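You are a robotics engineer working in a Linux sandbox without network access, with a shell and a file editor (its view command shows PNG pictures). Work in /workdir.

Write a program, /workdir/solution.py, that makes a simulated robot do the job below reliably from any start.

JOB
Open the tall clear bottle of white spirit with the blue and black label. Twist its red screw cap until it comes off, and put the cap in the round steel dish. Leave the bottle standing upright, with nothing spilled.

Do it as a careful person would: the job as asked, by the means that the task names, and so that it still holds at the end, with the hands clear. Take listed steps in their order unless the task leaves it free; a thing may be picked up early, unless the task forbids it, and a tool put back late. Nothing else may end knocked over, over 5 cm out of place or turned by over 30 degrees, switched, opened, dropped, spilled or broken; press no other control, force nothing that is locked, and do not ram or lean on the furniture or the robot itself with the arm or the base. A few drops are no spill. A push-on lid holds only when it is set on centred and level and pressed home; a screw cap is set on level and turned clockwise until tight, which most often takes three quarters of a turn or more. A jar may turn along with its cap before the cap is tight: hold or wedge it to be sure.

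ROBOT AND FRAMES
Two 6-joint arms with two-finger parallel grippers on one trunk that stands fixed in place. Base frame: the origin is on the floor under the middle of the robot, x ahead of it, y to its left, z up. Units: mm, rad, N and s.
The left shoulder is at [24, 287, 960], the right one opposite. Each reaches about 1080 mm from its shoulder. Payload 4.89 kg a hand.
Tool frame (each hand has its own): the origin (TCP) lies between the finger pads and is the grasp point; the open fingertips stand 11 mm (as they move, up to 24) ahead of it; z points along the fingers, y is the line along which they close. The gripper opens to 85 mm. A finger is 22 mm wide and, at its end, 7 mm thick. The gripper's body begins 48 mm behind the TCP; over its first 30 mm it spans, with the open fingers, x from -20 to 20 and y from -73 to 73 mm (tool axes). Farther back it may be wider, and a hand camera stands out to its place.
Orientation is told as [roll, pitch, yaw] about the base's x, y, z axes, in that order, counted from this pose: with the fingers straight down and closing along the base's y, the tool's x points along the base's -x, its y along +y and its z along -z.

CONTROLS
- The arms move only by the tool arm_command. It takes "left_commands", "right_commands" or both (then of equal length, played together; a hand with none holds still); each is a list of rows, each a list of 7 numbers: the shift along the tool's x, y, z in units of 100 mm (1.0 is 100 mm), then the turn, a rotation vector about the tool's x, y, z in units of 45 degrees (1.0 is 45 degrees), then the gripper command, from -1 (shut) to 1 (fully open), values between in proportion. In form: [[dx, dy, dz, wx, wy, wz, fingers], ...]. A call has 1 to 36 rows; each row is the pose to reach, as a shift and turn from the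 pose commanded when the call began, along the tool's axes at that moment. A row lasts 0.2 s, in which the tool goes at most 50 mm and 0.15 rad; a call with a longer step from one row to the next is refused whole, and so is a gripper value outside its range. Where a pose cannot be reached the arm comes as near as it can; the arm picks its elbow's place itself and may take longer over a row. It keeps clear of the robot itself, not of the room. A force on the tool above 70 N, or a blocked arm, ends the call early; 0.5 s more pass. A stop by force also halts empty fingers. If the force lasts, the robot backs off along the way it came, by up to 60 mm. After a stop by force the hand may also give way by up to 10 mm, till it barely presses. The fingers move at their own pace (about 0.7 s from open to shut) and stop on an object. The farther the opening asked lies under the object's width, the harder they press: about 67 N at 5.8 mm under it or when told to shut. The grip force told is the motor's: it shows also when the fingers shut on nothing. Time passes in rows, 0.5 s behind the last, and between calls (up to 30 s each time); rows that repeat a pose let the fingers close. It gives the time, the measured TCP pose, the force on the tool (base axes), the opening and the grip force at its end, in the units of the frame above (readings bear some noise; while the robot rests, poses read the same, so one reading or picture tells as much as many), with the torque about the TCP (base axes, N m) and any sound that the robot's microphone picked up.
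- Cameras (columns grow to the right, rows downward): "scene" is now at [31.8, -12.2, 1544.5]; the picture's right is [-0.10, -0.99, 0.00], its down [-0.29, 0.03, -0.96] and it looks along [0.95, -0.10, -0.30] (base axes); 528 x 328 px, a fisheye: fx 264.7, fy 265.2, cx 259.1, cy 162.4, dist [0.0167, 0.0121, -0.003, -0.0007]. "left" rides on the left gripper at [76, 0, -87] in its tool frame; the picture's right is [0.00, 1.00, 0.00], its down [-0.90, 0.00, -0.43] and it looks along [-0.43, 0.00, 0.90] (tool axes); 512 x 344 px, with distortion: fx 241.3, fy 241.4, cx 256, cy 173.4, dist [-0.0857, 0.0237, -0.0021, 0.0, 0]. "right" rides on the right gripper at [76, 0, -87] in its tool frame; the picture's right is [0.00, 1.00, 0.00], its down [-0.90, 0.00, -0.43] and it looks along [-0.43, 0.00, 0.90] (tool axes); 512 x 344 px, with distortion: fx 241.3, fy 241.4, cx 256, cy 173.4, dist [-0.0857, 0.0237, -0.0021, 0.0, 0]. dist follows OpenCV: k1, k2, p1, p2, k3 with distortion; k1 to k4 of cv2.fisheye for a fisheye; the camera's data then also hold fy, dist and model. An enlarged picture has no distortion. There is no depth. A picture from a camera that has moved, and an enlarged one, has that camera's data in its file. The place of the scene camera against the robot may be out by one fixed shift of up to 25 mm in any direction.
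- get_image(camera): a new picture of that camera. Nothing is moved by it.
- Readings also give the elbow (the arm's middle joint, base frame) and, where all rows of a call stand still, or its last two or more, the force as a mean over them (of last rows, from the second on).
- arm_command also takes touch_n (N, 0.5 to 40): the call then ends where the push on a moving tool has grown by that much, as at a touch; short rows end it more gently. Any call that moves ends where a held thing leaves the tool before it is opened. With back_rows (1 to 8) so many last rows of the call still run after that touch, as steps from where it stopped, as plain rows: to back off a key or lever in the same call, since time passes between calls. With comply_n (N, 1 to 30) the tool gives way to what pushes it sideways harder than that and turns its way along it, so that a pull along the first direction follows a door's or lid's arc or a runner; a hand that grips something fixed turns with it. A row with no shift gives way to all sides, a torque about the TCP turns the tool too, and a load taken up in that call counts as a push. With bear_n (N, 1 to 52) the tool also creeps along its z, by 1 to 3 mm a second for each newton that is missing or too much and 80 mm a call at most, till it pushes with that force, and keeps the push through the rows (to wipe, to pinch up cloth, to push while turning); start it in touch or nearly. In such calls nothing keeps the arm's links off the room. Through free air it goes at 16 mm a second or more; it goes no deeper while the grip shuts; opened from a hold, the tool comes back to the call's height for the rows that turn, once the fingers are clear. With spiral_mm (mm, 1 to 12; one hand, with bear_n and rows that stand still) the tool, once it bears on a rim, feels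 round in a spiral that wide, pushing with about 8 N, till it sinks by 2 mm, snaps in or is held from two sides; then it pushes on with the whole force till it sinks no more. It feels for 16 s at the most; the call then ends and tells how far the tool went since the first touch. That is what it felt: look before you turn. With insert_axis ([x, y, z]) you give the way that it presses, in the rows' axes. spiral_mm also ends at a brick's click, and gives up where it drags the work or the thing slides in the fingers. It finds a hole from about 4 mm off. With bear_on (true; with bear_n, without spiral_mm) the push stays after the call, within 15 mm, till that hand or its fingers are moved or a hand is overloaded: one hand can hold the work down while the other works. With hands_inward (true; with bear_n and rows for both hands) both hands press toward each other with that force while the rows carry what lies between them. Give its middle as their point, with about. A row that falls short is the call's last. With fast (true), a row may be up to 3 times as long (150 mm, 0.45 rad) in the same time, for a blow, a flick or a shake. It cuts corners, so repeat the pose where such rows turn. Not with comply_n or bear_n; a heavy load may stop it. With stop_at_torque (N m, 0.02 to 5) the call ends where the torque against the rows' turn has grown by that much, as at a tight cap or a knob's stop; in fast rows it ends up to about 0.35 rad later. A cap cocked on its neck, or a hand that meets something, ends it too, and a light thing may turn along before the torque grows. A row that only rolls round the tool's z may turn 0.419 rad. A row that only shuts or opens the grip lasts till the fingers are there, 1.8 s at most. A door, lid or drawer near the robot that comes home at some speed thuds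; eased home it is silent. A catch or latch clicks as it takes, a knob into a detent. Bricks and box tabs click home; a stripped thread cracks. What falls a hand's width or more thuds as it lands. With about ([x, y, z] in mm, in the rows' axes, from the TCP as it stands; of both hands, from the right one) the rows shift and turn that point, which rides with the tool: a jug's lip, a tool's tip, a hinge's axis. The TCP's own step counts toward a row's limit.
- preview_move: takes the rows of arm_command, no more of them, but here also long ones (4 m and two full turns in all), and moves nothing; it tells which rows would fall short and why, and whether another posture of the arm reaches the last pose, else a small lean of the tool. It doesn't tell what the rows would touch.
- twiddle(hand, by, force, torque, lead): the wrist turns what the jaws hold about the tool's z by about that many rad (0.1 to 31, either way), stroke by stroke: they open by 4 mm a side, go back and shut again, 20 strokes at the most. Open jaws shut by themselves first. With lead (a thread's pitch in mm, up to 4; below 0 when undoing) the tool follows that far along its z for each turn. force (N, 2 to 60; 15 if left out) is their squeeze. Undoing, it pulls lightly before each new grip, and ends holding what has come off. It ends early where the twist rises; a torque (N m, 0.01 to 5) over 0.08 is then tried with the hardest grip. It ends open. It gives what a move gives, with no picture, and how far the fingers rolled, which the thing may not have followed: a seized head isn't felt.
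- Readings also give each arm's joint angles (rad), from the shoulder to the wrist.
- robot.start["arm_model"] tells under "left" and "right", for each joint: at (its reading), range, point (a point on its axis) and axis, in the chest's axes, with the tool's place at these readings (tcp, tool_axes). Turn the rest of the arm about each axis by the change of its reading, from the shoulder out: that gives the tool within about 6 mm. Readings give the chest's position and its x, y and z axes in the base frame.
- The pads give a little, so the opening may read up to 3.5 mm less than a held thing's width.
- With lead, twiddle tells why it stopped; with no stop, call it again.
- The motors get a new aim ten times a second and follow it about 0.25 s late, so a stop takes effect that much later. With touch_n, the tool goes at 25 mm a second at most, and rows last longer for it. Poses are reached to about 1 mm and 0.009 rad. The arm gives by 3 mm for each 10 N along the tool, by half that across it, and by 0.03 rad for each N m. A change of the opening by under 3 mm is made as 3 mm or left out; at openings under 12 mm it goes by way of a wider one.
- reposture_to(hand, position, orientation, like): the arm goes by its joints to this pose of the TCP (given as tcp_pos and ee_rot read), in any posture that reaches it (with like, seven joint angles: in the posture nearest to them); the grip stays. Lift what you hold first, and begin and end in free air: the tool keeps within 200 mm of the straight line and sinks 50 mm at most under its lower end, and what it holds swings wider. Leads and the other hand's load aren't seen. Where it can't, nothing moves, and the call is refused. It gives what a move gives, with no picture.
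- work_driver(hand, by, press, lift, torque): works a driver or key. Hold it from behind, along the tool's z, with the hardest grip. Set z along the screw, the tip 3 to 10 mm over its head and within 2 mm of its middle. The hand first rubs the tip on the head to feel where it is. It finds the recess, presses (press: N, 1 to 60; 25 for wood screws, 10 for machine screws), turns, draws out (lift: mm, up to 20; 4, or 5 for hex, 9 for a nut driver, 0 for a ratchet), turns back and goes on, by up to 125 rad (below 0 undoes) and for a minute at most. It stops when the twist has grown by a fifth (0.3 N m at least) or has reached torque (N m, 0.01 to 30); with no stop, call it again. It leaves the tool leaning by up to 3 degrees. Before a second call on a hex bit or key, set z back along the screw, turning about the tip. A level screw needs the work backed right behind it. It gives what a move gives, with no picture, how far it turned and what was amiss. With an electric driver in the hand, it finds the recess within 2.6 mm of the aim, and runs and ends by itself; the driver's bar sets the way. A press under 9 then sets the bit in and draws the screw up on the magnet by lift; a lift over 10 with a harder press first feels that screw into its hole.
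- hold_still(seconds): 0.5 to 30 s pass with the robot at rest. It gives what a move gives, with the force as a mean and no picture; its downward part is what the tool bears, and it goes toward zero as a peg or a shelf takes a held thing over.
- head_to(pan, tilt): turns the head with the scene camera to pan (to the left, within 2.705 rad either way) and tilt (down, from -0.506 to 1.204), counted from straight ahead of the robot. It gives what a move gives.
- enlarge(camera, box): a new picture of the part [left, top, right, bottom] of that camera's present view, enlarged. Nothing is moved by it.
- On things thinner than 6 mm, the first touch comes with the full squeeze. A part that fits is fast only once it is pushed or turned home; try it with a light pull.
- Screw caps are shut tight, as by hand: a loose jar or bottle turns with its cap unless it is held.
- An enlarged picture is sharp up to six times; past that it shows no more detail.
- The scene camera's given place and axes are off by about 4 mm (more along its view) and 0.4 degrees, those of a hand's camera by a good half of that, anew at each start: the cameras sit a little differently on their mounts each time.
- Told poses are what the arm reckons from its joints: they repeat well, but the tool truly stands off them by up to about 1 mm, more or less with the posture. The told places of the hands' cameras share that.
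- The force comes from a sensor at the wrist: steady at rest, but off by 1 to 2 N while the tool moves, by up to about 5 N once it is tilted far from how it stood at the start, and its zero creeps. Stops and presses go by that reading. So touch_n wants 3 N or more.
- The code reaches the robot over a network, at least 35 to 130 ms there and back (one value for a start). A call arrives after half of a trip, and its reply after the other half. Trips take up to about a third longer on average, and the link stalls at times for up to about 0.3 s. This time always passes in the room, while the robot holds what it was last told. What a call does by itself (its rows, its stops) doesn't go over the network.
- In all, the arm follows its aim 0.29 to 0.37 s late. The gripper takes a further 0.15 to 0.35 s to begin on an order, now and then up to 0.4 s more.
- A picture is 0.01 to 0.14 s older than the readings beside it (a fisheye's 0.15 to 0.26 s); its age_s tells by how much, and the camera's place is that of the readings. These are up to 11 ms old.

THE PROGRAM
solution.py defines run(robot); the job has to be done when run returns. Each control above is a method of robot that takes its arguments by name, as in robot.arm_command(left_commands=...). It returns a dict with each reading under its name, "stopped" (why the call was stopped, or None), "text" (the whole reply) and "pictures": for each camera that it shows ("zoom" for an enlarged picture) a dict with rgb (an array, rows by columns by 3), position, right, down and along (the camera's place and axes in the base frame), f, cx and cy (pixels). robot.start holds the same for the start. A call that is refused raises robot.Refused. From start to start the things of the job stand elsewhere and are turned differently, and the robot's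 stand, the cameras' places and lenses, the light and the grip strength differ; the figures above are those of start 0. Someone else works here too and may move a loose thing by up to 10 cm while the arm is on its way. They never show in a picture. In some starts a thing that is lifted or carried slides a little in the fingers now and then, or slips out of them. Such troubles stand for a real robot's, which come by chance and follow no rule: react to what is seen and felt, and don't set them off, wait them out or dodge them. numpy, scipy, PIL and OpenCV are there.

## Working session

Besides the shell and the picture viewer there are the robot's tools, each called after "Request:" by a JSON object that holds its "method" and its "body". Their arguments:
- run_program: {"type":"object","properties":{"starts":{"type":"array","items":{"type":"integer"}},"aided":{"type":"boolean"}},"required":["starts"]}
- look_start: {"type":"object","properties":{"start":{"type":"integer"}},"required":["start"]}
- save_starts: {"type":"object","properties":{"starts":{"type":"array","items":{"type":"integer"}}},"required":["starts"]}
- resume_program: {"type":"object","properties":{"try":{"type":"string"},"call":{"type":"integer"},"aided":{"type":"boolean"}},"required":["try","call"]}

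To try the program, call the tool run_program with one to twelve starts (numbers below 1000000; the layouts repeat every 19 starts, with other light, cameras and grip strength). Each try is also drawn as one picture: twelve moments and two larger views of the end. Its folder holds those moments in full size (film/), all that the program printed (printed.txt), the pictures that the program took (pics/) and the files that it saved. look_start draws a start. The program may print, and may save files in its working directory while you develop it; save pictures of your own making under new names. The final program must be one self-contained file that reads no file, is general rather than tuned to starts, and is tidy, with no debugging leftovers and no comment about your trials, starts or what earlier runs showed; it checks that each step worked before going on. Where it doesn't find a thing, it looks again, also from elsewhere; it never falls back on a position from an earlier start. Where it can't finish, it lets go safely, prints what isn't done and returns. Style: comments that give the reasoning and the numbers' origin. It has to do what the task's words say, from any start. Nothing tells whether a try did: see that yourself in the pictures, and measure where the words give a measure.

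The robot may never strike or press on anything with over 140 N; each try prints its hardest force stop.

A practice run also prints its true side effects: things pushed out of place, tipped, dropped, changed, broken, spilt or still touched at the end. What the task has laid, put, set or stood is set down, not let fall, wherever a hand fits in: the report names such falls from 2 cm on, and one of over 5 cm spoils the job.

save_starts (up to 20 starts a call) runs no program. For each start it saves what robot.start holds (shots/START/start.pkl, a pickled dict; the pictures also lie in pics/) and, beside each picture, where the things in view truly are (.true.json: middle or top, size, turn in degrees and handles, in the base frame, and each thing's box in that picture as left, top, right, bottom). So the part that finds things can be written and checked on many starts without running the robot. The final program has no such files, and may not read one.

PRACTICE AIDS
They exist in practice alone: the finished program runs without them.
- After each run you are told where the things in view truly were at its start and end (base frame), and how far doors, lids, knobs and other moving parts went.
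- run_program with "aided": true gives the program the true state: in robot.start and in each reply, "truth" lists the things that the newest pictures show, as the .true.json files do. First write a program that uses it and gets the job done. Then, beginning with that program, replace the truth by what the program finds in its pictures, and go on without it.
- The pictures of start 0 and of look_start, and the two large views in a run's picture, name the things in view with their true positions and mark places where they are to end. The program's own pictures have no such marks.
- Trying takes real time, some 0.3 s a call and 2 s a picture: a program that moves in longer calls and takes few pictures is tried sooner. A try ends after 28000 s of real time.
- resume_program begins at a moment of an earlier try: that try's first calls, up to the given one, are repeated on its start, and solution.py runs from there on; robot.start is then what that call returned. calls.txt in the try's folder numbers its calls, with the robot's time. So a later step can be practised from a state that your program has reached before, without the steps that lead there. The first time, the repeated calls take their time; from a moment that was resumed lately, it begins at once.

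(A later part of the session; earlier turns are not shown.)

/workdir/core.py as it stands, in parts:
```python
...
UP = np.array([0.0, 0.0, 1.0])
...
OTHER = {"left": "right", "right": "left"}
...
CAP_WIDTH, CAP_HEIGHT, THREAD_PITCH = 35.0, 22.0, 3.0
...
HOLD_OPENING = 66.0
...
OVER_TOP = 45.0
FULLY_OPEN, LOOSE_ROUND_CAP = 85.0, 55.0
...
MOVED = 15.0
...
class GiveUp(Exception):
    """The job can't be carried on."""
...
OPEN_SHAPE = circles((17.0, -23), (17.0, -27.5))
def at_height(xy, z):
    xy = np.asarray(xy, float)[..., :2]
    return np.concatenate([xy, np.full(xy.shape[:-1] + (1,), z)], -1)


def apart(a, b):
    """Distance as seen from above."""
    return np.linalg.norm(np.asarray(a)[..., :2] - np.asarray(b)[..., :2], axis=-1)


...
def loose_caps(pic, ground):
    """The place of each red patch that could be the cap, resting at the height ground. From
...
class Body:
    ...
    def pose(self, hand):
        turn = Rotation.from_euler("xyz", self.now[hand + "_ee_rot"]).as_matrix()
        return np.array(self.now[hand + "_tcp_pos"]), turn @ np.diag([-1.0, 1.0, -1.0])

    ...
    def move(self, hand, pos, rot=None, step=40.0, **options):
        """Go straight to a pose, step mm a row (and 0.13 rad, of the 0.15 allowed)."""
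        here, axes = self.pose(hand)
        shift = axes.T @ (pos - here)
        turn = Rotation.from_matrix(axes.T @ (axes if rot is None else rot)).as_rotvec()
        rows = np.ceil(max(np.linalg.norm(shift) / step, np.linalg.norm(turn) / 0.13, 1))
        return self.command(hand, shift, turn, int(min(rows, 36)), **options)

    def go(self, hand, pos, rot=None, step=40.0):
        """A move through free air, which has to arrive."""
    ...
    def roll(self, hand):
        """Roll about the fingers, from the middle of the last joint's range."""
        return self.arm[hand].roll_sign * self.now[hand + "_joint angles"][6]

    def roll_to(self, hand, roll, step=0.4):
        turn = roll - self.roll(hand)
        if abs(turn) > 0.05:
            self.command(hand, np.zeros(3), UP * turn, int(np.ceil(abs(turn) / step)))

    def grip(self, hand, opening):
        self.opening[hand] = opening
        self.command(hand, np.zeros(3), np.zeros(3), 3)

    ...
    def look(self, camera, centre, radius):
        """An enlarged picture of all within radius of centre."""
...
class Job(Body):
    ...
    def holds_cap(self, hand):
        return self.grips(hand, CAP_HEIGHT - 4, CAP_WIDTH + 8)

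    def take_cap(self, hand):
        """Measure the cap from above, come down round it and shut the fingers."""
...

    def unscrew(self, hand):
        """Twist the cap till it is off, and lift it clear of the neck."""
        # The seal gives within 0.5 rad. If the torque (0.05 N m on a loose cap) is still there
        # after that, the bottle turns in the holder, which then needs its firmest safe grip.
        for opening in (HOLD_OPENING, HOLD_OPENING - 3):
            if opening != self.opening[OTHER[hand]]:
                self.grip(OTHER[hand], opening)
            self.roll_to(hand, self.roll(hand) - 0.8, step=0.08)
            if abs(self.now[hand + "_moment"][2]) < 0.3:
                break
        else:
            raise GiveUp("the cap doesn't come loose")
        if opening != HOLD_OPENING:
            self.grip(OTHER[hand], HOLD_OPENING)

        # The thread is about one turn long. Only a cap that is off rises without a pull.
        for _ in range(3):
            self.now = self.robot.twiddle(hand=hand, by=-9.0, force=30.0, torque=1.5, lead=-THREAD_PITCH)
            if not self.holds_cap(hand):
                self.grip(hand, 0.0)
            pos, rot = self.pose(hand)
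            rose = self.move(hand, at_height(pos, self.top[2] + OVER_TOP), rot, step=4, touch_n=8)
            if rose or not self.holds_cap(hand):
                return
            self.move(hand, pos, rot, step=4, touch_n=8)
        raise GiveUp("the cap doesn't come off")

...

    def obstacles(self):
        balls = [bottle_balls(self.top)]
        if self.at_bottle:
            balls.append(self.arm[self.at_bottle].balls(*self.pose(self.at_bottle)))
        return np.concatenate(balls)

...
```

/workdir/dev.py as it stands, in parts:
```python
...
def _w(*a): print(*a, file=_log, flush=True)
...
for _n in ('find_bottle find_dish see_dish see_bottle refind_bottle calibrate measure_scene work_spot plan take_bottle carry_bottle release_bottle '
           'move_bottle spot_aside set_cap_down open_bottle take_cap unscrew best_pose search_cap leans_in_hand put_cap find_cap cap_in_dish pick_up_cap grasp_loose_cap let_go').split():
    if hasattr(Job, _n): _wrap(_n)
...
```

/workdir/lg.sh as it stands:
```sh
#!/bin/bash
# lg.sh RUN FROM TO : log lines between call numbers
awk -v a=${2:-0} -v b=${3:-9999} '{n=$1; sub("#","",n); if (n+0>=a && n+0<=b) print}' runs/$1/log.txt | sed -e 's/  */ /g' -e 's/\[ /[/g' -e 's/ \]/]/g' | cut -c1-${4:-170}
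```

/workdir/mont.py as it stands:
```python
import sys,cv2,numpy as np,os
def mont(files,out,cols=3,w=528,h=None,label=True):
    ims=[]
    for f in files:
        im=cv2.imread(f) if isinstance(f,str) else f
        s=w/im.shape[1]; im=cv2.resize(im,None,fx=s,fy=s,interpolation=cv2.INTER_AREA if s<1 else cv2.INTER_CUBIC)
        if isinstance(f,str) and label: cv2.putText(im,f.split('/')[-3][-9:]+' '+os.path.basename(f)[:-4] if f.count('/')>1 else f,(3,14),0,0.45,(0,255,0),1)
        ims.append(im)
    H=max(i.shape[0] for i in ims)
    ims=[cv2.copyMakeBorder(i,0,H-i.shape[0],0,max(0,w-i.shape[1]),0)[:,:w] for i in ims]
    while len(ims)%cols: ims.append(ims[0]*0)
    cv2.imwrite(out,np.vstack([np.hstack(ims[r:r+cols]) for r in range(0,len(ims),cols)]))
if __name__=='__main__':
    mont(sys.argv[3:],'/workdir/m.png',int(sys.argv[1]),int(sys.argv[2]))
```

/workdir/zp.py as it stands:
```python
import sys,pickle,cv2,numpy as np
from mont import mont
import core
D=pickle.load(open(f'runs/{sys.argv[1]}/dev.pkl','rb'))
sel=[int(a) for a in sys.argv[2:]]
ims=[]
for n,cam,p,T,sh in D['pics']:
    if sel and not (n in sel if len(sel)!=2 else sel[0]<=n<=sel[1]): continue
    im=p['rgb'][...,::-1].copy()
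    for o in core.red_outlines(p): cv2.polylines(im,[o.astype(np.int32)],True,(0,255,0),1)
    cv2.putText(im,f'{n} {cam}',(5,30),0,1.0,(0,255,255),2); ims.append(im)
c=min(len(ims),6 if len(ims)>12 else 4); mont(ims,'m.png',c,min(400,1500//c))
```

Request:
{"method": "run_program", "body": {"starts": [612345,777001,987654,424242], "aided": true}}

```text
start 612345: the program ran to its end; ended at 181 s after 150 calls; force stops 0; side effects: none; picture: runs/018_start612345/film.png
truly, at the start (base frame, mm): white spirit bottle middle [1019.0, -23.0, 921.0], turned 96.0 degrees; steel parts dish middle [863.0, -239.0, 821.0], turned 61.0 degrees
truly, at the end (base frame, mm): white spirit bottle middle [1024.0, -25.0, 921.0], turned 95.0 degrees; steel parts dish middle [863.0, -239.0, 821.0], turned 61.0 degrees
truly, parts that move: spare bar clamp jaw slides from 30 (shut) to 325 (open) mm: 60 at the start, 60 to 60 on the way, 60 at the end; bar clamp screw handle turns from -432 (shut) to 4032 (open) degrees: 0 at the start, 0 to 0 on the way, 0 at the end; bar clamp pad slides from -3 (shut) to 28 (open) mm: 0 at the start, 0 to 0 on the way, 0 at the end; spare bar clamp clutch lever turns from 0 (shut) to 14 (open) degrees: -0 at the start, -0 to -0 on the way, -0 at the end; spare bar clamp screw handle turns from -432 (shut) to 4032 (open) degrees: 0 at the start, 0 to 0 on the way, 0 at the end; bar clamp jaw slides from 30 (shut) to 325 (open) mm: 122.5 at the start, 122.5 to 122.5 on the way, 122.5 at the end; caliper slider slides from 0 (shut) to 150 (open) mm: 0 at the start, 0 to 0 on the way, 0 at the end; bar clamp clutch lever turns from 0 (shut) to 14 (open) degrees: -0 at the start, -0 to -0 on the way, -0 at the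 end
Done: the cap is in the dish, and the open bottle stands in its place.

start 777001: the program ran to its end; ended at 222 s after 176 calls; force stops 0; side effects: none; picture: runs/018_start777001/film.png
truly, at the start (base frame, mm): white spirit bottle middle [1013.0, -83.0, 921.0], turned -101.0 degrees; steel parts dish middle [804.0, -108.0, 821.0], turned 170.0 degrees
truly, at the end (base frame, mm): white spirit bottle middle [1015.0, -83.0, 921.0], turned -106.0 degrees; steel parts dish middle [804.0, -108.0, 821.0], turned 170.0 degrees
truly, parts that move: spare bar clamp jaw slides from 30 (shut) to 325 (open) mm: 60 at the start, 60 to 60 on the way, 60 at the end; spare bar clamp clutch lever turns from 0 (shut) to 14 (open) degrees: -0 at the start, -0 to -0 on the way, -0 at the end; bar clamp screw handle turns from -432 (shut) to 4032 (open) degrees: 0 at the start, 0 to 0 on the way, 0 at the end; bar clamp pad slides from -3 (shut) to 28 (open) mm: 0 at the start, 0 to 0 on the way, 0 at the end; bar clamp clutch lever turns from 0 (shut) to 14 (open) degrees: -0 at the start, -0 to -0 on the way, -0 at the end; bar clamp jaw slides from 30 (shut) to 325 (open) mm: 122.5 at the start, 122.5 to 122.5 on the way, 122.5 at the end; spare bar clamp screw handle turns from -432 (shut) to 4032 (open) degrees: 0 at the start, 0 to 0 on the way, 0 at the end; caliper slider slides from 0 (shut) to 150 (open) mm: 0 at the start, 0 to 0 on the way, 0 at the end
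Done: the cap is in the dish, and the open bottle stands in its place.

start 987654: the program ran to its end; ended at 218 s after 179 calls; force stops 0; side effects: none; picture: runs/018_start987654/film.png
truly, at the start (base frame, mm): white spirit bottle middle [1013.0, -83.0, 921.0], turned -101.0 degrees; steel parts dish middle [804.0, -108.0, 821.0], turned 170.0 degrees
truly, at the end (base frame, mm): white spirit bottle middle [1015.0, -82.0, 921.0], turned -106.0 degrees; steel parts dish middle [804.0, -108.0, 821.0], turned 170.0 degrees
truly, parts that move: spare bar clamp jaw slides from 30 (shut) to 325 (open) mm: 60 at the start, 60 to 60 on the way, 60 at the end; spare bar clamp clutch lever turns from 0 (shut) to 14 (open) degrees: -0 at the start, -0 to -0 on the way, -0 at the end; bar clamp screw handle turns from -432 (shut) to 4032 (open) degrees: 0 at the start, 0 to 0 on the way, 0 at the end; bar clamp clutch lever turns from 0 (shut) to 14 (open) degrees: -0 at the start, -0 to -0 on the way, -0 at the end; spare bar clamp screw handle turns from -432 (shut) to 4032 (open) degrees: 0 at the start, 0 to 0 on the way, 0 at the end; bar clamp jaw slides from 30 (shut) to 325 (open) mm: 122.5 at the start, 122.5 to 122.5 on the way, 122.5 at the end; caliper slider slides from 0 (shut) to 150 (open) mm: 0 at the start, 0 to 0 on the way, 0 at the end; bar clamp pad slides from -3 (shut) to 28 (open) mm: 0 at the start, 0 to 0 on the way, 0 at the end
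Done: the cap is in the dish, and the open bottle stands in its place.

start 424242: the program ran to its end; ended at 186 s after 150 calls; force stops 0; side effects: none; picture: runs/018_start424242/film.png
truly, at the start (base frame, mm): white spirit bottle middle [822.0, 148.0, 921.0], turned -83.0 degrees; steel parts dish middle [800.0, -54.0, 821.0], turned -100.0 degrees; lid middle [822.0, 148.0, 1035.0], turned -83.0 degrees
truly, at the end (base frame, mm): white spirit bottle middle [824.0, 147.0, 921.0], turned -87.0 degrees; steel parts dish middle [800.0, -54.0, 821.0], turned -100.0 degrees
truly, parts that move: spare bar clamp screw handle turns from -432 (shut) to 4032 (open) degrees: 0 at the start, 0 to 0 on the way, 0 at the end; spare bar clamp clutch lever turns from 0 (shut) to 14 (open) degrees: -0 at the start, -0 to -0 on the way, -0 at the end; spare bar clamp jaw slides from 30 (shut) to 325 (open) mm: 60 at the start, 60 to 60 on the way, 60 at the end; spare bar clamp pad slides from -3 (shut) to 28 (open) mm: 0 at the start, 0 to 0 on the way, 0 at the end; bar clamp screw handle turns from -432 (shut) to 4032 (open) degrees: 0 at the start, 0 to 0 on the way, 0 at the end; bar clamp pad slides from -3 (shut) to 28 (open) mm: 0 at the start, 0 to 0 on the way, 0 at the end; bar clamp clutch lever turns from 0 (shut) to 14 (open) degrees: -0 at the start, -0 to -0 on the way, -0 at the end
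Done: the cap is in the dish, and the open bottle stands in its place.
```

```bash
cd /workdir && python3 sm.py 018; cat > hook_slip.py <<'E'

# ---- test hook: the cap slips out at one of several moments
_move = Job.move
_slipped = []
def _mv(self, hand, pos, rot=None, step=40.0, **o):
    y = self.robot.start['truth']; y = y['things'] if isinstance(y, dict) else y
    y = round([t for t in y if t['name'] == 'white spirit bottle'][0]['centre'][1])
    mode = {130: 0, 48: 1, 132: 2, -102: 3, -101: 4, -47: 5}.get(y, abs(y) % 6)
    if not _slipped and self.holds_cap(hand) and self.opening[hand] == 0:
        here = self.pose(hand)[0]
        lifting = o.get('touch_n') == 8 and pos[2] > here[2]
        at = None
        if mode in (0, 1, 2, 5) and lifting: at = here + UP * {0: 0, 1: 8, 2: 35, 5: 16}[mode]
        if mode == 3 and pos[2] < 950: at = pos
        if mode == 4 and o.get('touch_n') == 4: at = here
        if at is not None:
            _slipped.append(1)
            _move(self, hand, at, rot, step=4); self.grip(hand, 45)
            if mode in (0, 1, 5): _move(self, hand, pos, rot, step=4)
            self.grip(hand, 0.0)
            _w('#%d JUMP(slip%d) -> %s' % (self.robot.n, mode, round(at[2])))
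    return _move(self, hand, pos, rot, step, **o)
Job.move = _mv
E
cat core.py dev.py hook_slip.py > solution.py; python3 -c "import solution"; rm -f log.txt; rm -rf runs/014_*
```

```text
018_start424242 call[-0.4 0.1 -0.8] JUMPbottle=[-58.7_-23.____0._]_blind0#32 calr[-0.2 -0.2 -0.8] taker!#47 taker(-2) call[-0.4 0.1 -1.8] OPEN JUMPdish=[67.8_59.1__0._]_blind1#76 taker(-4) carry PUT=T lid [802.0, -53.0, 825.0] 0 takel(-4) carry | dish err 6
018_start612345 calr[1. -1.4 1.] JUMPbottle=[-55.____7.3___0._]_blind0#32 call[0.2 0.4 1.] takel!#47 takel(-1) carry takel(-4) calr[0.4 -2.4 -0.] OPEN JUMPdish=[_71.7_-48.____0._]_blind2#111 PUT=T lid [863.0, -240.0, 825.0] 0 carry | dish err 89
018_start777001 calr[0.5 0.8 1.7] JUMPbottle=[-35.9_-66.____0._]_blind1#32 call![-35.4 -65.2 1.7] takel!#46 call[-0.2 0.2 1.7] takel(-4) carry takel(-1) calr[1.8 1.2 0.7] OPEN JUMPdish=[-25.2__72.9___0._]_blind2#119 PUT=T lid [806.0, -106.0, 825.0] 0 taker(-3) carry | dish err 77
018_start987654 calr[0.9 -0.1 0.6] JUMPbottle=[-96.3_-12.9___0._]_blind1#32 call![-95.4 -12.9 0.6] takel!#46 call[-0.8 0.1 0.6] takel(-2) carry takel(-2) calr[0.6 0.4 0.6] OPEN JUMPdish=[78.5_51.5__0._]_blind2#120 PUT=T lid [805.0, -110.0, 825.0] 0 taker(-3) carry | dish err 96
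```

Request:
{"method": "run_program", "body": {"starts": [1,2,3,4,100,37], "aided": true}}

```text
start 1: the program ran to its end; ended at 181 s after 162 calls; force stops 0; side effects: spirit was pushed out of place; picture: runs/019_start1/film.png
truly, at the start (base frame, mm): white spirit bottle middle [848.0, 130.0, 921.0], turned -97.0 degrees; steel parts dish middle [823.0, -143.0, 821.0], turned -150.0 degrees
truly, at the end (base frame, mm): white spirit bottle middle [769.0, -3.0, 921.0], turned -45.0 degrees; steel parts dish middle [823.0, -143.0, 821.0], turned -150.0 degrees
truly, parts that move: spare bar clamp screw handle turns from -432 (shut) to 4032 (open) degrees: 0 at the start, 0 to 0 on the way, 0 at the end; spare bar clamp clutch lever turns from 0 (shut) to 14 (open) degrees: -0 at the start, -0 to -0 on the way, -0 at the end; spare bar clamp jaw slides from 30 (shut) to 325 (open) mm: 60 at the start, 60 to 60 on the way, 60 at the end; spare bar clamp pad slides from -3 (shut) to 28 (open) mm: 0 at the start, 0 to 0 on the way, 0 at the end; bar clamp screw handle turns from -432 (shut) to 4032 (open) degrees: 0 at the start, 0 to 0 on the way, 0 at the end
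Not done: the bottle isn't open; the cap isn't in the dish; the cap doesn't come loose; the bottle isn't back in its place.

start 2: the program ran to its end; ended at 158 s after 125 calls; force stops 0; side effects: spirit was pushed out of place; picture: runs/019_start2/film.png
truly, at the start (base frame, mm): white spirit bottle middle [920.0, 48.0, 921.0], turned 71.0 degrees; steel parts dish middle [865.0, -221.0, 821.0], turned 180.0 degrees
truly, at the end (base frame, mm): white spirit bottle middle [779.0, -41.0, 921.0], turned 112.0 degrees; steel parts dish middle [865.0, -221.0, 821.0], turned 180.0 degrees
truly, parts that move: spare bar clamp screw handle turns from -432 (shut) to 4032 (open) degrees: 0 at the start, 0 to 0 on the way, 0 at the end; spare bar clamp pad slides from -3 (shut) to 28 (open) mm: 0 at the start, 0 to 0 on the way, 0 at the end; spare bar clamp clutch lever turns from 0 (shut) to 14 (open) degrees: -0 at the start, -0 to -0 on the way, -0 at the end; spare bar clamp jaw slides from 30 (shut) to 325 (open) mm: 60 at the start, 60 to 60 on the way, 60 at the end; bar clamp screw handle turns from -432 (shut) to 4032 (open) degrees: 0 at the start, 0 to 0 on the way, 0 at the end; caliper power button slides from 0 (shut) to 1 (open) mm: -0 at the start, -0 to -0 on the way, -0 at the end; caliper zero button slides from 0 (shut) to 1 (open) mm: -0 at the start, -0 to -0 on the way, -0 at the end; caliper slider slides from 0 (shut) to 150 (open) mm: 0 at the start, 0 to 0 on the way, 0 at the end
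Not done: the bottle isn't open; the cap isn't in the dish; the cap doesn't come loose; the bottle isn't back in its place.

start 3: the program ran to its end; ended at 149 s after 122 calls; force stops 0; side effects: spirit was pushed out of place; picture: runs/019_start3/film.png
truly, at the start (base frame, mm): white spirit bottle middle [858.0, 132.0, 921.0], turned 172.0 degrees; steel parts dish middle [794.0, -482.0, 821.0], turned 78.0 degrees
truly, at the end (base frame, mm): white spirit bottle middle [777.0, -31.0, 921.0], turned -166.0 degrees; steel parts dish middle [794.0, -482.0, 821.0], turned 78.0 degrees
truly, parts that move: spare bar clamp screw handle turns from -432 (shut) to 4032 (open) degrees: 0 at the start, 0 to 0 on the way, 0 at the end; spare bar clamp clutch lever turns from 0 (shut) to 14 (open) degrees: -0 at the start, -0 to -0 on the way, -0 at the end; spare bar clamp jaw slides from 30 (shut) to 325 (open) mm: 60 at the start, 60 to 60 on the way, 60 at the end; bar clamp screw handle turns from -432 (shut) to 4032 (open) degrees: 0 at the start, 0 to 0 on the way, 0 at the end; spare bar clamp pad slides from -3 (shut) to 28 (open) mm: 0 at the start, 0 to 0 on the way, 0 at the end
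Not done: the bottle isn't open; the cap isn't in the dish; the cap doesn't come loose; the bottle isn't back in its place.

start 4: the program ran to its end; ended at 247 s after 200 calls; force stops 0; side effects: none; picture: runs/019_start4/film.png
truly, at the start (base frame, mm): white spirit bottle middle [909.0, -102.0, 921.0], turned -167.0 degrees; steel parts dish middle [748.0, 32.0, 821.0], turned 21.0 degrees
truly, at the end (base frame, mm): white spirit bottle middle [909.0, -102.0, 921.0], turned -174.0 degrees; steel parts dish middle [748.0, 32.0, 821.0], turned 21.0 degrees
truly, parts that move: spare bar clamp pad slides from -3 (shut) to 28 (open) mm: 0 at the start, 0 to 0 on the way, 0 at the end; spare bar clamp jaw slides from 30 (shut) to 325 (open) mm: 60 at the start, 60 to 60 on the way, 60 at the end; spare bar clamp clutch lever turns from 0 (shut) to 14 (open) degrees: -0 at the start, -0 to -0 on the way, -0 at the end; spare bar clamp screw handle turns from -432 (shut) to 4032 (open) degrees: 0 at the start, 0 to 0 on the way, 0 at the end; bar clamp screw handle turns from -432 (shut) to 4032 (open) degrees: 0 at the start, 0 to 0 on the way, 0 at the end; bar clamp jaw slides from 30 (shut) to 325 (open) mm: 122.5 at the start, 122.5 to 122.5 on the way, 122.5 at the end; bar clamp clutch lever turns from 0 (shut) to 14 (open) degrees: -0 at the start, -0 to -0 on the way, -0 at the end; bar clamp pad slides from -3 (shut) to 28 (open) mm: 0 at the start, 0 to 0 on the way, 0 at the end
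Done: the cap is in the dish, and the open bottle stands in its place.

start 100: the program ran to its end; ended at 266 s after 214 calls; force stops 0; side effects: none; picture: runs/019_start100/film.png
truly, at the start (base frame, mm): white spirit bottle middle [998.0, -101.0, 921.0], turned -91.0 degrees; steel parts dish middle [810.0, -184.0, 821.0], turned 117.0 degrees
truly, at the end (base frame, mm): white spirit bottle middle [1001.0, -100.0, 921.0], turned -116.0 degrees; steel parts dish middle [810.0, -184.0, 821.0], turned 117.0 degrees
truly, parts that move: spare bar clamp pad slides from -3 (shut) to 28 (open) mm: 0 at the start, 0 to 0 on the way, 0 at the end; bar clamp screw handle turns from -432 (shut) to 4032 (open) degrees: 0 at the start, 0 to 0 on the way, 0 at the end; bar clamp clutch lever turns from 0 (shut) to 14 (open) degrees: -0 at the start, -0 to -0 on the way, -0 at the end; spare bar clamp jaw slides from 30 (shut) to 325 (open) mm: 60 at the start, 60 to 60 on the way, 60 at the end; spare bar clamp clutch lever turns from 0 (shut) to 14 (open) degrees: -0 at the start, -0 to -0 on the way, -0 at the end; spare bar clamp screw handle turns from -432 (shut) to 4032 (open) degrees: 0 at the start, 0 to 0 on the way, 0 at the end; bar clamp jaw slides from 30 (shut) to 325 (open) mm: 122.5 at the start, 122.5 to 122.5 on the way, 122.5 at the end; caliper slider slides from 0 (shut) to 150 (open) mm: 0 at the start, 0 to 0 on the way, 0 at the end
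Done: the cap is in the dish, and the open bottle stands in its place.

start 37: the program ran to its end; ended at 160 s after 131 calls; force stops 0; side effects: none; picture: runs/019_start37/film.png
truly, at the start (base frame, mm): white spirit bottle middle [914.0, -47.0, 921.0], turned 75.0 degrees; steel parts dish middle [868.0, -375.0, 821.0], turned 166.0 degrees
truly, at the end (base frame, mm): white spirit bottle middle [811.0, -102.0, 921.0], turned 137.0 degrees; steel parts dish middle [868.0, -375.0, 821.0], turned 166.0 degrees
truly, parts that move: spare bar clamp pad slides from -3 (shut) to 28 (open) mm: 0 at the start, 0 to 0 on the way, 0 at the end; spare bar clamp clutch lever turns from 0 (shut) to 14 (open) degrees: -0 at the start, -0 to -0 on the way, -0 at the end; spare bar clamp jaw slides from 30 (shut) to 325 (open) mm: 60 at the start, 60 to 60 on the way, 60 at the end; spare bar clamp screw handle turns from -432 (shut) to 4032 (open) degrees: 0 at the start, 0 to 0 on the way, 0 at the end; bar clamp screw handle turns from -432 (shut) to 4032 (open) degrees: 0 at the start, 0 to 0 on the way, 0 at the end; bar clamp clutch lever turns from 0 (shut) to 14 (open) degrees: -0 at the start, -0 to -0 on the way, -0 at the end; bar clamp pad slides from -3 (shut) to 28 (open) mm: 0 at the start, 0 to 0 on the way, 0 at the end; bar clamp jaw slides from 30 (shut) to 325 (open) mm: 122.5 at the start, 122.5 to 122.5 on the way, 122.5 at the end
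Not done: the bottle isn't open; the cap isn't in the dish; the cap doesn't come loose; the bottle isn't back in its place.
```

```bash
cd /workdir && python3 sm.py 019 | cut -c1-330; for s in 1 3; do n=$(grep 'JUMP(slip' runs/019_start$s/log.txt | cut -d' ' -f1 | tr -d '#'); ./lg.sh 019_start$s $((n-7)) $((n+24)) 170 | sed -e 's/top .*yaw [-0-9.]*//' -e 's/ q .*[0-9] \[/ [/' -e 's/ q [-0-9. ]*$//' | cut -c1-130; echo; done
```

```text
019_start1 call[-0.1 0.6 1.1] blind#48 takel(-3) LEAN#67 carry blind#75 blind#86 blind#88 takel(-4) carry takel(-3) calr[-0.6 0.3 0.1] JUMPslip0=1060#135 calr[-0.7 0.1 1.1] let_go=None#162 | dish err 20
019_start2 call[0.5 -0.6 0.6] takel(-2) carry takel(-3) calr[-0. -0.4 -0.4] JUMPslip1=1066#98 calr[-0.1 0.4 -0.4] let_go=None#125 | dish err 22
019_start3 call[0.4 -0.2 0.4] takel(-2) carry takel(-1) calr[-0.2 -0.6 -0.6] JUMPslip2=1094#95 calr[0. 0. -0.6] let_go=None#122 | dish err 10
019_start4 calr[0.8 0. -0.1] call[0.7 0.7 -0.1] takel(-2) carry takel(-3) calr[0.9 -0.2 -1.1] OPEN JUMPslip3=920#112 PUT=F lid [749.0, 34.0, 825.0] 0 search_cap=[812.7#124 pick_up_cap=left#138 PUT=T lid [745.0, 32.0, 825.0] 0 taker(-2) carry taker(-2) carry | dish err 17
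019_start37 calr[-0.2 -0.1 0.5] call[-0.4 0.1 0.5] takel(-3) carry takel(-4) calr[-0.3 -0.4 -0.5] JUMPslip5=1074#104 calr[0.5 0.9 0.5] let_go=None#131 | dish err 15
019_start100 calr[0.5 0. 0.2] call[0.5 0.9 0.2] takel(-2) carry takel(-2) carry takel(-5) calr[-0.2 -0.2 -0.8] OPEN JUMPslip4=880#138 PUT=F lid [811.0, -181.0, 825.0] 0 search_cap=[813.3#156 pick_up_cap=right#165 PUT=T lid [811.0, -184.0, 825.0] 0 taker(-5) carry | dish err 14
 #128 113.4 arm r [768.8, -1.5, 1052.0] F [-0.5, 0.1, 0.0] Mz 0.01 w 85.2 0.0
 #129 115.9 arm r [769.6, -1.7, 1051.6] F [-0.2, -0.7, -0.2] Mz 0.02 w 34.4 79.1
#129 take_cap(right) -> None  lid [770.0, -2.0, 1035.0] 0
 #130 118.6 arm r [769.4, -1.9, 1052.1] F [0.5, 0.2, 1.9] Mz -0.04 w 34.4 79.2
 #131 128.1 twi r [769.1, -1.7, 1059.9] F [0.1, 0.2, -0.7] Mz 0.01 w 34.4 78.8 ['fingers rolled: -4.189', 'strokes: 2', 'stopped: 
 #132 129.0 arm r [769.2, -1.7, 1060.0] F [0.2, 0.5, -0.6] Mz 0.0 w 34.4 78.9
 #133 130.8 arm r [769.1, -1.7, 1060.0] F [0.3, 0.3, -0.5] Mz 0.0 w 45.2 0.0
 #134 133.3 arm r [769.3, -1.8, 1091.8] F [-0.6, 0.0, -1.0] Mz 0.01 w 45.2 0.0
 #135 135.2 arm r [769.1, -1.8, 1091.8] F [-0.4, 0.0, -1.0] Mz 0.0 w 0.0 63.7
#135 JUMP(slip0) -> 1060
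 #136 136.1 arm r [769.1, -1.8, 1091.8] F [-0.2, 0.0, -1.1] Mz 0.0 w 0.0 63.3
#136 unscrew(right) -> None 
 #137 138.4 arm r [769.2, -2.0, 1092.1] F [0.0, 0.0, -0.5] Mz -0.01 w 85.2 0.0
 #138 139.4 arm r [769.4, -1.1, 1092.4] F [0.0, 0.3, -0.7] Mz 0.0 w 85.2 0.1
 #140 144.2 arm r [769.6, -2.5, 1091.6] F [-0.5, 0.0, -0.1] Mz 0.01 w 85.2 0.1
 #141 146.2 arm r [769.5, -2.1, 1092.4] F [-0.1, 0.1, 0.3] Mz 0.01 w 85.2 0.1
 #143 148.2 arm r [769.5, -2.5, 1091.7] F [0.0, 0.1, -0.4] Mz -0.01 w 85.2 0.1
 #145 150.3 arm r [769.3, -2.2, 1091.9] F [0.0, -0.3, -0.6] Mz -0.01 w 85.2 0.0
#146 calibrate(right) -> True  shift {'s': '[7.6 15.3 6.1]', 'r': '[3.6 -1.2 0.9]', 'l': '[1.1 3.6 0.3]'}
 #147 151.6 arm r [769.3, -2.4, 1071.7] F [-0.2, -0.2, 0.4] Mz 0.0 w 85.2 0.0
 #148 153.3 arm r [769.5, -1.4, 1051.9] F [-0.2, 0.2, -0.2] Mz 0.01 w 85.2 0.1
 #149 155.8 arm r [769.9, -1.5, 1051.4] F [0.5, 0.3, -0.2] Mz -0.02 w 34.4 78.9
#149 take_cap(right) -> None  lid [770.0, -2.0, 1039.0] 0
 #150 158.6 arm r [769.7, -1.7, 1051.5] F [0.4, -2.0, 0.1] Mz -0.61 w 34.0 78.9
 #151 160.1 arm l [768.2, 0.4, 933.9] F [3.1, 2.8, 0.7] Mz 0.34 w 66.8 33.7
 #152 162.8 arm r [769.5, -1.4, 1051.5] F [-0.3, -0.5, 0.1] Mz -1.85 w 34.4 78.4
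 #153 164.8 arm r [769.7, -1.6, 1051.4] F [-0.3, -0.2, -0.4] Mz -0.02 w 85.2 0.2
 #154 165.9 arm r [769.9, -1.8, 1092.0] F [-0.5, 0.1, -0.6] Mz -0.01 w 85.2 0.1
 #155 169.8 arm r [449.4, -461.9, 1220.4] F [0.2, -0.1, -0.6] Mz 0.0 w 85.2 0.1
 #156 171.1 arm r [449.7, -461.6, 1220.3] F [0.5, -0.4, -0.5] Mz 0.0 w 85.2 0.1
 #157 172.5 arm l [767.9, -0.6, 933.7] F [1.9, -0.8, -0.6] Mz -0.08 w 66.4 31.9 ["stopped in row 2 (left hand): TOUCH now lies on 
 #158 174.2 arm l [767.9, -0.6, 933.7] F [1.5, -0.1, -0.4] Mz -0.06 w 85.2 0.2
 #159 176.5 arm l [647.4, 70.7, 975.1] F [2.3, -0.5, -1.0] Mz -0.08 w 85.2 0.0

 #88 80.5 arm r [778.2, -31.7, 1071.8] F [-0.5, 0.3, 0.1] Mz 0.0 w 85.1 0.1
 #89 82.3 arm r [779.3, -31.7, 1050.8] F [-0.3, -0.1, -0.2] Mz 0.0 w 85.1 0.1
 #90 84.8 arm r [779.4, -31.4, 1051.2] F [-0.4, -0.1, 2.9] Mz -0.03 w 33.9 70.6
#90 take_cap(right) -> None  lid [779.0, -32.0, 1036.0] 0
 #91 87.6 arm r [778.6, -30.8, 1051.5] F [-2.3, 0.1, 2.6] Mz -0.03 w 33.9 70.5
 #92 97.3 twi r [777.3, -30.9, 1059.2] F [-0.4, 0.1, -0.5] Mz -0.01 w 33.9 70.9 ['fingers rolled: -4.189', 'strokes: 2', 'stopped:
 #93 99.9 arm r [777.5, -30.7, 1094.4] F [-0.5, 0.3, -0.8] Mz 0.0 w 33.9 71.3
 #94 101.6 arm r [777.4, -30.6, 1094.4] F [-0.2, 0.1, -0.5] Mz 0.0 w 44.8 0.1
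 #95 103.6 arm r [777.3, -30.6, 1094.6] F [-0.3, 0.0, -0.5] Mz -0.01 w 0.0 56.9
#95 JUMP(slip2) -> 1094
 #96 104.5 arm r [777.3, -31.4, 1091.2] F [-0.9, -0.2, 0.2] Mz -0.01 w 0.0 56.6
#96 unscrew(right) -> None 
 #97 106.6 arm r [777.9, -31.0, 1091.1] F [-0.6, -0.3, 0.4] Mz -0.01 w 85.1 0.0
 #98 107.6 arm r [778.1, -32.2, 1091.2] F [-0.4, 0.2, 0.1] Mz -0.02 w 85.1 0.0
 #100 112.4 arm r [778.7, -31.5, 1092.1] F [-0.5, 0.1, 0.0] Mz 0.0 w 85.1 0.0
 #101 114.2 arm r [779.0, -31.4, 1091.2] F [-0.7, 0.1, 0.0] Mz 0.0 w 85.1 0.0
 #103 116.2 arm r [778.6, -31.3, 1091.4] F [-0.3, -0.1, -0.2] Mz 0.0 w 85.1 0.1
 #105 118.2 arm r [778.9, -31.2, 1091.0] F [-0.5, -0.2, -0.1] Mz 0.0 w 85.1 0.0
#106 calibrate(right) -> True  shift {'s': '[2.3 1.6 1.6]', 'r': '[-0.5 -0.1 1.]', 'l': '[1. 0.9 0.1]'}
 #107 119.5 arm r [777.7, -31.1, 1071.8] F [-0.1, 0.0, 0.3] Mz 0.01 w 85.1 0.1
 #108 121.2 arm r [778.4, -31.1, 1050.4] F [-0.2, 0.1, 0.4] Mz 0.01 w 85.1 0.0
 #109 123.9 arm r [778.3, -30.9, 1050.7] F [-0.8, -0.1, 3.2] Mz 0.04 w 34.4 68.4
#109 take_cap(right) -> None  lid [778.0, -31.0, 1039.0] 0
 #110 127.4 arm r [778.9, -31.0, 1050.7] F [0.0, -0.7, 3.2] Mz -0.57 w 33.9 65.6
 #111 128.7 arm l [778.2, -30.5, 932.8] F [-1.2, -2.1, -0.4] Mz 0.73 w 68.3 34.1
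 #112 131.4 arm r [778.8, -31.3, 1050.8] F [1.5, 0.3, 3.1] Mz -1.78 w 34.4 68.5
 #113 133.6 arm r [778.9, -30.7, 1050.2] F [-0.6, -0.2, 0.4] Mz 0.0 w 85.1 0.0
 #114 134.7 arm r [778.0, -30.8, 1091.1] F [-0.6, -0.4, 0.0] Mz 0.0 w 85.1 0.0
 #115 138.2 arm r [449.6, -460.9, 1222.1] F [-0.6, -0.6, 0.0] Mz 0.0 w 85.1 0.0
 #116 139.6 arm r [450.0, -461.1, 1222.3] F [-0.5, -0.1, -0.1] Mz -0.01 w 85.1 0.1
 #117 140.8 arm l [778.2, -31.0, 932.9] F [-0.7, -2.4, 0.1] Mz 0.19 w 68.3 33.7 ["stopped in row 2 (left hand): TOUCH now lies on 
 #118 142.5 arm l [778.0, -30.0, 932.9] F [-0.6, -1.8, -0.8] Mz 0.2 w 85.1 0.1
 #119 144.9 arm l [660.0, 43.7, 974.8] F [-0.4, -2.1, -1.1] Mz 0.24 w 85.1 0.1
```

```bash
cd /workdir && python3 - <<'E'
s=open('core.py').read()
def rep(old,new):
    global s
    assert s.count(old)==1,(s.count(old),old)
    s=s.replace(old,new)
i=s.index("    def unscrew(self"); j=s.index("    def obstacles(self")
s=s[:i]+'''    def break_seal(self, hand):
        """The seal gives within 0.5 rad. If the torque (0.05 N m on a loose cap) is still there
        after that, the bottle turns in the holder, which then needs its firmest safe grip."""
        holder = OTHER[hand]
        for opening in (HOLD_OPENING, HOLD_OPENING - 3):
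            if opening != self.opening[holder]:
                self.grip(holder, opening)
            self.roll_to(hand, self.roll(hand) - 0.8, step=0.08)
            if abs(self.now[hand + "_moment"][2]) < 0.3:
                break
        else:
            raise GiveUp("the cap doesn't come loose")
        if opening != HOLD_OPENING:
            self.grip(holder, HOLD_OPENING)

    def lift_cap(self, hand):
        """Rise clear of the neck. False if the thread still holds the cap."""
        pos, rot = self.pose(hand)
        rose = self.move(hand, at_height(pos, self.top[2] + OVER_TOP), rot, step=4, touch_n=8)
        if rose or not self.holds_cap(hand):
            return True
        self.move(hand, pos, rot, step=4, touch_n=8)
        return False

    def unscrew(self, hand):
        """Twist the cap till it lifts off. The thread is about one turn long."""
        for _ in range(3):
            self.now = self.robot.twiddle(hand=hand, by=-9.0, force=30.0, torque=1.5, lead=-THREAD_PITCH)
            if not self.holds_cap(hand):
                self.grip(hand, 0.0)
            if self.lift_cap(hand):
                return
        raise GiveUp("the cap doesn't come off")

    def open_bottle(self, hand):
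        """Get the cap off. If it slips out and stays on the neck, it is taken again, and
        twisted only if it doesn't simply lift off."""
        self.take_cap(hand)
        self.break_seal(hand)
        self.unscrew(hand)
        for _ in range(4):
            if self.holds_cap(hand) or not self.cap_on_neck(hand):
                self.shape = OPEN_SHAPE
                return
            self.take_cap(hand)
            if not self.lift_cap(hand):
                self.unscrew(hand)
        raise GiveUp("the cap stays on the neck")

    def cap_on_neck(self, hand):
        self.grip(hand, FULLY_OPEN)
        self.go(hand, self.top + OVER_TOP * UP)
        caps = loose_caps(self.look(hand, self.top, 60), self.top[2] - CAP_HEIGHT + 5)
        return any(apart(cap, self.top) < MOVED for cap in caps)

'''+s[j:]
open('core.py','w').write(s)
E
sed -i 's/take_cap unscrew/take_cap unscrew lift_cap cap_on_neck/' dev.py; cat core.py dev.py hook_slip.py > solution.py; python3 -c "import solution"; rm -f log.txt; python3 zp.py 019_start37 $(grep -E 'calibrate\(right' runs/019_start37/log.txt | tail -1 | cut -d' ' -f1 | tr -d '#' | awk '{print $1-8, $1}')
```

```text
(no output)
```

Request:
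{"method": "run_program", "body": {"starts": [1,2,3,37], "aided": true}}

```text
start 1: the program ran to its end; ended at 216 s after 150 calls; force stops 0; side effects: spirit was pushed out of place; picture: runs/020_start1/film.png
truly, at the start (base frame, mm): white spirit bottle middle [848.0, 130.0, 921.0], turned -97.0 degrees; steel parts dish middle [823.0, -143.0, 821.0], turned -150.0 degrees
truly, at the end (base frame, mm): white spirit bottle middle [768.0, -1.0, 921.0], turned -41.0 degrees; steel parts dish middle [823.0, -143.0, 821.0], turned -150.0 degrees
truly, parts that move: spare bar clamp screw handle turns from -432 (shut) to 4032 (open) degrees: 0 at the start, 0 to 0 on the way, 0 at the end; spare bar clamp clutch lever turns from 0 (shut) to 14 (open) degrees: -0 at the start, -0 to -0 on the way, -0 at the end; spare bar clamp jaw slides from 30 (shut) to 325 (open) mm: 60 at the start, 60 to 60 on the way, 60 at the end; bar clamp screw handle turns from -432 (shut) to 4032 (open) degrees: 0 at the start, 0 to 0 on the way, 0 at the end; spare bar clamp pad slides from -3 (shut) to 28 (open) mm: 0 at the start, 0 to 0 on the way, 0 at the end
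Not done: the bottle isn't open; the cap isn't in the dish; the cap doesn't come off; the bottle isn't back in its place.

start 2: the program ran to its end; ended at 337 s after 276 calls; force stops 0; side effects: spirit was pushed out of place; picture: runs/020_start2/film.png
truly, at the start (base frame, mm): white spirit bottle middle [920.0, 48.0, 921.0], turned 71.0 degrees; steel parts dish middle [865.0, -221.0, 821.0], turned 180.0 degrees
truly, at the end (base frame, mm): white spirit bottle middle [776.0, -40.0, 921.0], turned 134.0 degrees; steel parts dish middle [865.0, -221.0, 821.0], turned 180.0 degrees
truly, parts that move: spare bar clamp screw handle turns from -432 (shut) to 4032 (open) degrees: 0 at the start, 0 to 0 on the way, 0 at the end; spare bar clamp pad slides from -3 (shut) to 28 (open) mm: 0 at the start, 0 to 0 on the way, 0 at the end; spare bar clamp clutch lever turns from 0 (shut) to 14 (open) degrees: -0 at the start, -0 to -0 on the way, -0 at the end; spare bar clamp jaw slides from 30 (shut) to 325 (open) mm: 60 at the start, 60 to 60 on the way, 60 at the end; bar clamp screw handle turns from -432 (shut) to 4032 (open) degrees: 0 at the start, 0 to 0 on the way, 0 at the end; caliper power button slides from 0 (shut) to 1 (open) mm: -0 at the start, -0 to -0 on the way, -0 at the end; caliper zero button slides from 0 (shut) to 1 (open) mm: -0 at the start, -0 to -0 on the way, -0 at the end; caliper slider slides from 0 (shut) to 150 (open) mm: 0 at the start, 0 to 0 on the way, 0 at the end
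Not done: the bottle isn't open; the cap isn't in the dish; the cap doesn't come off; the bottle isn't back in its place.

start 3: the program ran to its end; ended at 206 s after 134 calls; force stops 0; side effects: spirit was pushed out of place; picture: runs/020_start3/film.png
truly, at the start (base frame, mm): white spirit bottle middle [858.0, 132.0, 921.0], turned 172.0 degrees; steel parts dish middle [794.0, -482.0, 821.0], turned 78.0 degrees
truly, at the end (base frame, mm): white spirit bottle middle [776.0, -29.0, 921.0], turned -133.0 degrees; steel parts dish middle [794.0, -482.0, 821.0], turned 78.0 degrees
truly, parts that move: spare bar clamp screw handle turns from -432 (shut) to 4032 (open) degrees: 0 at the start, 0 to 0 on the way, 0 at the end; spare bar clamp clutch lever turns from 0 (shut) to 14 (open) degrees: -0 at the start, -0 to -0 on the way, -0 at the end; spare bar clamp jaw slides from 30 (shut) to 325 (open) mm: 60 at the start, 60 to 60 on the way, 60 at the end; bar clamp screw handle turns from -432 (shut) to 4032 (open) degrees: 0 at the start, 0 to 0 on the way, 0 at the end; spare bar clamp pad slides from -3 (shut) to 28 (open) mm: 0 at the start, 0 to 0 on the way, 0 at the end
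Not done: the bottle isn't open; the cap isn't in the dish; the cap doesn't come off; the bottle isn't back in its place.

start 37: the program ran to its end; ended at 220 s after 171 calls; force stops 0; side effects: none; picture: runs/020_start37/film.png
truly, at the start (base frame, mm): white spirit bottle middle [914.0, -47.0, 921.0], turned 75.0 degrees; steel parts dish middle [868.0, -375.0, 821.0], turned 166.0 degrees
truly, at the end (base frame, mm): white spirit bottle middle [919.0, -48.0, 921.0], turned -14.0 degrees; steel parts dish middle [868.0, -375.0, 821.0], turned 166.0 degrees
truly, parts that move: spare bar clamp pad slides from -3 (shut) to 28 (open) mm: 0 at the start, 0 to 0 on the way, 0 at the end; spare bar clamp clutch lever turns from 0 (shut) to 14 (open) degrees: -0 at the start, -0 to -0 on the way, -0 at the end; spare bar clamp jaw slides from 30 (shut) to 325 (open) mm: 60 at the start, 60 to 60 on the way, 60 at the end; spare bar clamp screw handle turns from -432 (shut) to 4032 (open) degrees: 0 at the start, 0 to 0 on the way, 0 at the end; bar clamp screw handle turns from -432 (shut) to 4032 (open) degrees: 0 at the start, 0 to 0 on the way, 0 at the end; bar clamp clutch lever turns from 0 (shut) to 14 (open) degrees: -0 at the start, -0 to -0 on the way, -0 at the end; bar clamp pad slides from -3 (shut) to 28 (open) mm: 0 at the start, 0 to 0 on the way, 0 at the end; bar clamp jaw slides from 30 (shut) to 325 (open) mm: 122.5 at the start, 122.5 to 122.5 on the way, 122.5 at the end
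Done: the cap is in the dish, and the open bottle stands in its place.
```

```bash
cd /workdir && for s in 3 37; do n=$(grep 'take_cap' runs/020_start$s/log.txt | sed -n 2p | cut -d' ' -f1 | tr -d '#'); ./lg.sh 020_start$s $((n-1)) $((n+16)) 400 | sed -e 's/top .*yaw [-0-9.]*//' -e 's/ q [-0-9.]* / q/' -e 's/now lies on the row.*//' | cut -c1-260; echo; done; grep -h twi runs/020_start1/log.txt | sed -e 's/  */ /g' | cut -c1-300
```

```text
 #108 124.4 arm r [779.8, -30.5, 1049.1] F [-0.9, -0.2, 0.6] Mz 0.01 w 85.1 0.1 q2.403 
 #109 126.6 arm r [779.6, -30.4, 1049.4] F [-0.6, -0.2, 0.4] Mz 0.0 w 33.9 70.9 q2.4 
#109 take_cap(right) -> None  lid [779.0, -31.0, 1039.0] 0
 #110 127.7 arm r [779.6, -30.2, 1049.4] F [-0.7, 0.0, 0.4] Mz 0.01 w 33.9 70.6 q2.398 ["stopped in row 3 (right hand): TOUCH 
 #111 128.7 arm r [779.7, -30.3, 1049.4] F [-0.9, 0.2, 0.8] Mz 0.02 w 33.9 70.8 q2.398 
#111 lift_cap(right) -> False  lid [779.0, -31.0, 1039.0] 0
 #112 144.0 twi r [779.2, -29.9, 1049.7] F [-0.6, -0.6, 0.2] Mz 0.02 w 50.7 0.0 q2.124 ['fingers rolled: -0.157', 'strokes: 2', 'stopped: the twist at the wrist rose to the torque asked for']
 #113 146.0 arm r [779.1, -29.8, 1049.9] F [-1.6, -0.4, 0.8] Mz 0.04 w 33.9 70.6 q2.124 
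 #114 147.2 arm r [779.3, -29.8, 1050.0] F [-0.4, -0.3, 0.4] Mz 0.01 w 33.9 71.3 q2.124 ["stopped in row 3 (right hand): TOUCH 
 #115 148.1 arm r [779.3, -29.8, 1050.0] F [-0.5, -0.2, 0.3] Mz 0.02 w 33.9 70.8 q2.124 
#115 lift_cap(right) -> False  lid [779.0, -30.0, 1039.0] 0
 #116 163.5 twi r [778.4, -30.9, 1050.3] F [-0.5, 0.0, 0.4] Mz 0.01 w 50.7 0.2 q1.672 ['fingers rolled: -0.454', 'strokes: 2', 'stopped: the twist at the wrist rose to the torque asked for']
 #117 165.5 arm r [778.9, -31.0, 1050.6] F [-2.4, -0.5, 1.1] Mz 0.0 w 33.9 71.1 q1.672 
 #118 166.7 arm r [778.7, -31.0, 1050.6] F [-1.4, -0.2, 0.7] Mz 0.03 w 33.9 70.9 q1.672 ["stopped in row 3 (right hand): TOUCH 
 #119 167.6 arm r [778.8, -31.0, 1050.6] F [-1.6, -0.5, 0.5] Mz 0.03 w 33.9 70.7 q1.672 
#119 lift_cap(right) -> False  lid [778.0, -31.0, 1039.0] 0
 #120 183.8 twi r [778.5, -30.4, 1051.0] F [-0.1, -0.1, 0.2] Mz 0.01 w 50.7 0.2 q1.216 ['fingers rolled: -0.419', 'strokes: 2', 'stopped: the twist at the wrist rose to the torque asked for']
 #121 185.7 arm r [778.4, -30.5, 1051.3] F [-1.3, -0.9, 1.1] Mz -0.04 w 33.9 70.9 q1.218 
 #122 186.9 arm r [778.5, -30.5, 1051.4] F [-1.6, -0.2, 0.4] Mz -0.04 w 33.9 70.3 q1.216 ["stopped in row 3 (right hand): TOUCH 
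 #123 187.8 arm r [778.5, -30.6, 1051.4] F [-1.7, -0.1, 0.3] Mz -0.03 w 33.9 70.8 q1.216 
#123 lift_cap(right) -> False  lid [778.0, -30.0, 1039.0] 1
 #124 189.8 arm r [778.5, -30.5, 1051.6] F [-0.7, 0.2, 0.4] Mz 0.01 w 85.1 0.1 q1.218 
 #125 190.7 arm r [778.5, -30.7, 1090.9] F [-0.2, 0.4, -0.1] Mz 0.0 w 85.1 0.1 q1.218 

 #116 131.2 arm r [809.3, -99.0, 1050.1] F [0.5, 0.3, 0.3] Mz 0.03 w 84.7 0.1 q2.4 
 #117 133.4 arm r [809.3, -99.5, 1050.0] F [2.1, -0.9, 1.5] Mz -0.01 w 34.6 90.5 q2.4 
#117 take_cap(right) -> None  lid [809.0, -100.0, 1039.0] 0
 #118 134.7 arm r [809.6, -99.6, 1050.0] F [0.3, -0.5, 0.4] Mz 0.01 w 34.6 90.6 q2.398 ["stopped in row 3 (right hand): TOUCH 
 #119 135.6 arm r [809.0, -99.6, 1050.0] F [2.4, 0.3, 0.0] Mz 0.02 w 34.6 90.8 q2.398 
#119 lift_cap(right) -> False  lid [809.0, -100.0, 1039.0] 0
 #120 156.9 twi r [802.3, -98.3, 1056.3] F [-0.1, 0.8, -0.2] Mz 0.0 w 34.6 85.9 q-2.712 ['fingers rolled: -5.079', 'strokes: 3', 'stopped: it has come off its thread and is still held']
 #121 159.4 arm r [802.0, -98.4, 1090.7] F [0.2, 0.2, -0.8] Mz -0.01 w 34.6 85.7 q-2.712 
#121 lift_cap(right) -> True  lid [803.0, -99.0, 1079.0] 1
#121 unscrew(right) -> None 
#121 open_bottle(right) -> None 
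#122 see_dish(scene) -> False score 0.36 rim [864. -376. 841.9] err [-4. -1.]
#122 best_pose(right,[864. -376. 841.9],20) -> ((0.00,-2.60,[864. -376. 839.9],arr),181.52) 
 #123 160.5 arm r [802.1, -98.5, 1090.6] F [0.2, 0.0, -0.6] Mz -0.01 w 34.6 85.9 q-2.604 
 #124 162.8 arm r [863.4, -376.1, 1089.6] F [-0.3, 0.5, -0.2] Mz -0.01 w 34.6 85.4 q-2.606 
#125 see_dish(right) -> True score 1.00 rim [869. -377. 841.9] err [1. -2.]
 #126 164.6 arm r [869.0, -377.3, 920.6] F [-0.1, 0.2, 0.2] Mz 0.01 w 34.6 86.1 q-2.597 
#127 see_dish(right) -> True score 0.65 rim [868. -375. 841.9] err [0. 0.]
 #128 165.9 arm r [869.4, -377.1, 879.8] F [0.2, -0.2, 0.2] Mz 0.01 w 34.6 85.7 q-2.594 
 #129 169.7 arm r [869.0, -376.9, 837.1] F [0.5, -0.1, 1.1] Mz 0.02 w 34.6 85.7 q-2.597 ["stopped in row 16 (right hand): TOUCH 
 #130 171.4 arm r [868.9, -376.9, 837.1] F [0.2, 0.2, 0.4] Mz 0.03 w 54.7 0.1 q-2.597 
 #131 173.0 arm r [869.1, -377.0, 920.2] F [0.9, -0.4, -0.2] Mz 0.0 w 54.7 0.0 q-2.604 
#131 set_cap_down(right,[869. -377. 839.9],arr) -> True  lid [870.0, -378.0, 825.0] 0
#132 see_dish(right) -> True score 0.90 rim [867. -376. 841.9] err [-1. -1.]
#133 find_cap(right,[867. -376. 841.9]) -> [871.8 -378.6 813.9]  lid [870.0, -378.0, 825.0] 0
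#133 cap_in_dish(right) -> True score 0.90 rim [867. -376. 841.9] err [-1. -1.] lid [870.0, -378.0, 825.0] 0
#133 put_cap(right) -> True  lid [870.0, -378.0, 825.0] 0

 #107 106.8 twi r [770.9, -2.5, 1058.8] F [0.1, 0.2, 0.2] Mz -0.01 w 34.4 78.9 q 0.504 -2.59 ['fingers rolled: -4.189', 'strokes: 2', 'stopped: it has come off its thread and is still held']
 #128 150.9 twi r [770.4, -2.8, 1051.4] F [-0.2, 0.4, -0.1] Mz 0.0 w 50.8 0.2 q 0.531 2.087 ['fingers rolled: -0.192', 'strokes: 2', 'stopped: the twist at the wrist rose to the torque asked for']
 #132 169.4 twi r [770.4, -2.9, 1051.9] F [-0.1, 0.6, -0.6] Mz -0.01 w 50.8 0.1 q 0.511 1.932 ['fingers rolled: -0.07', 'strokes: 2', 'stopped: the twist at the wrist rose to the torque asked for']
 #136 191.9 twi r [768.5, -1.8, 1052.2] F [-0.2, -0.2, -0.4] Mz 0.02 w 50.8 0.1 q 0.513 1.909 ['fingers rolled: -1.012', 'strokes: 2', 'stopped: the twist at the wrist rose to the torque asked for']
```

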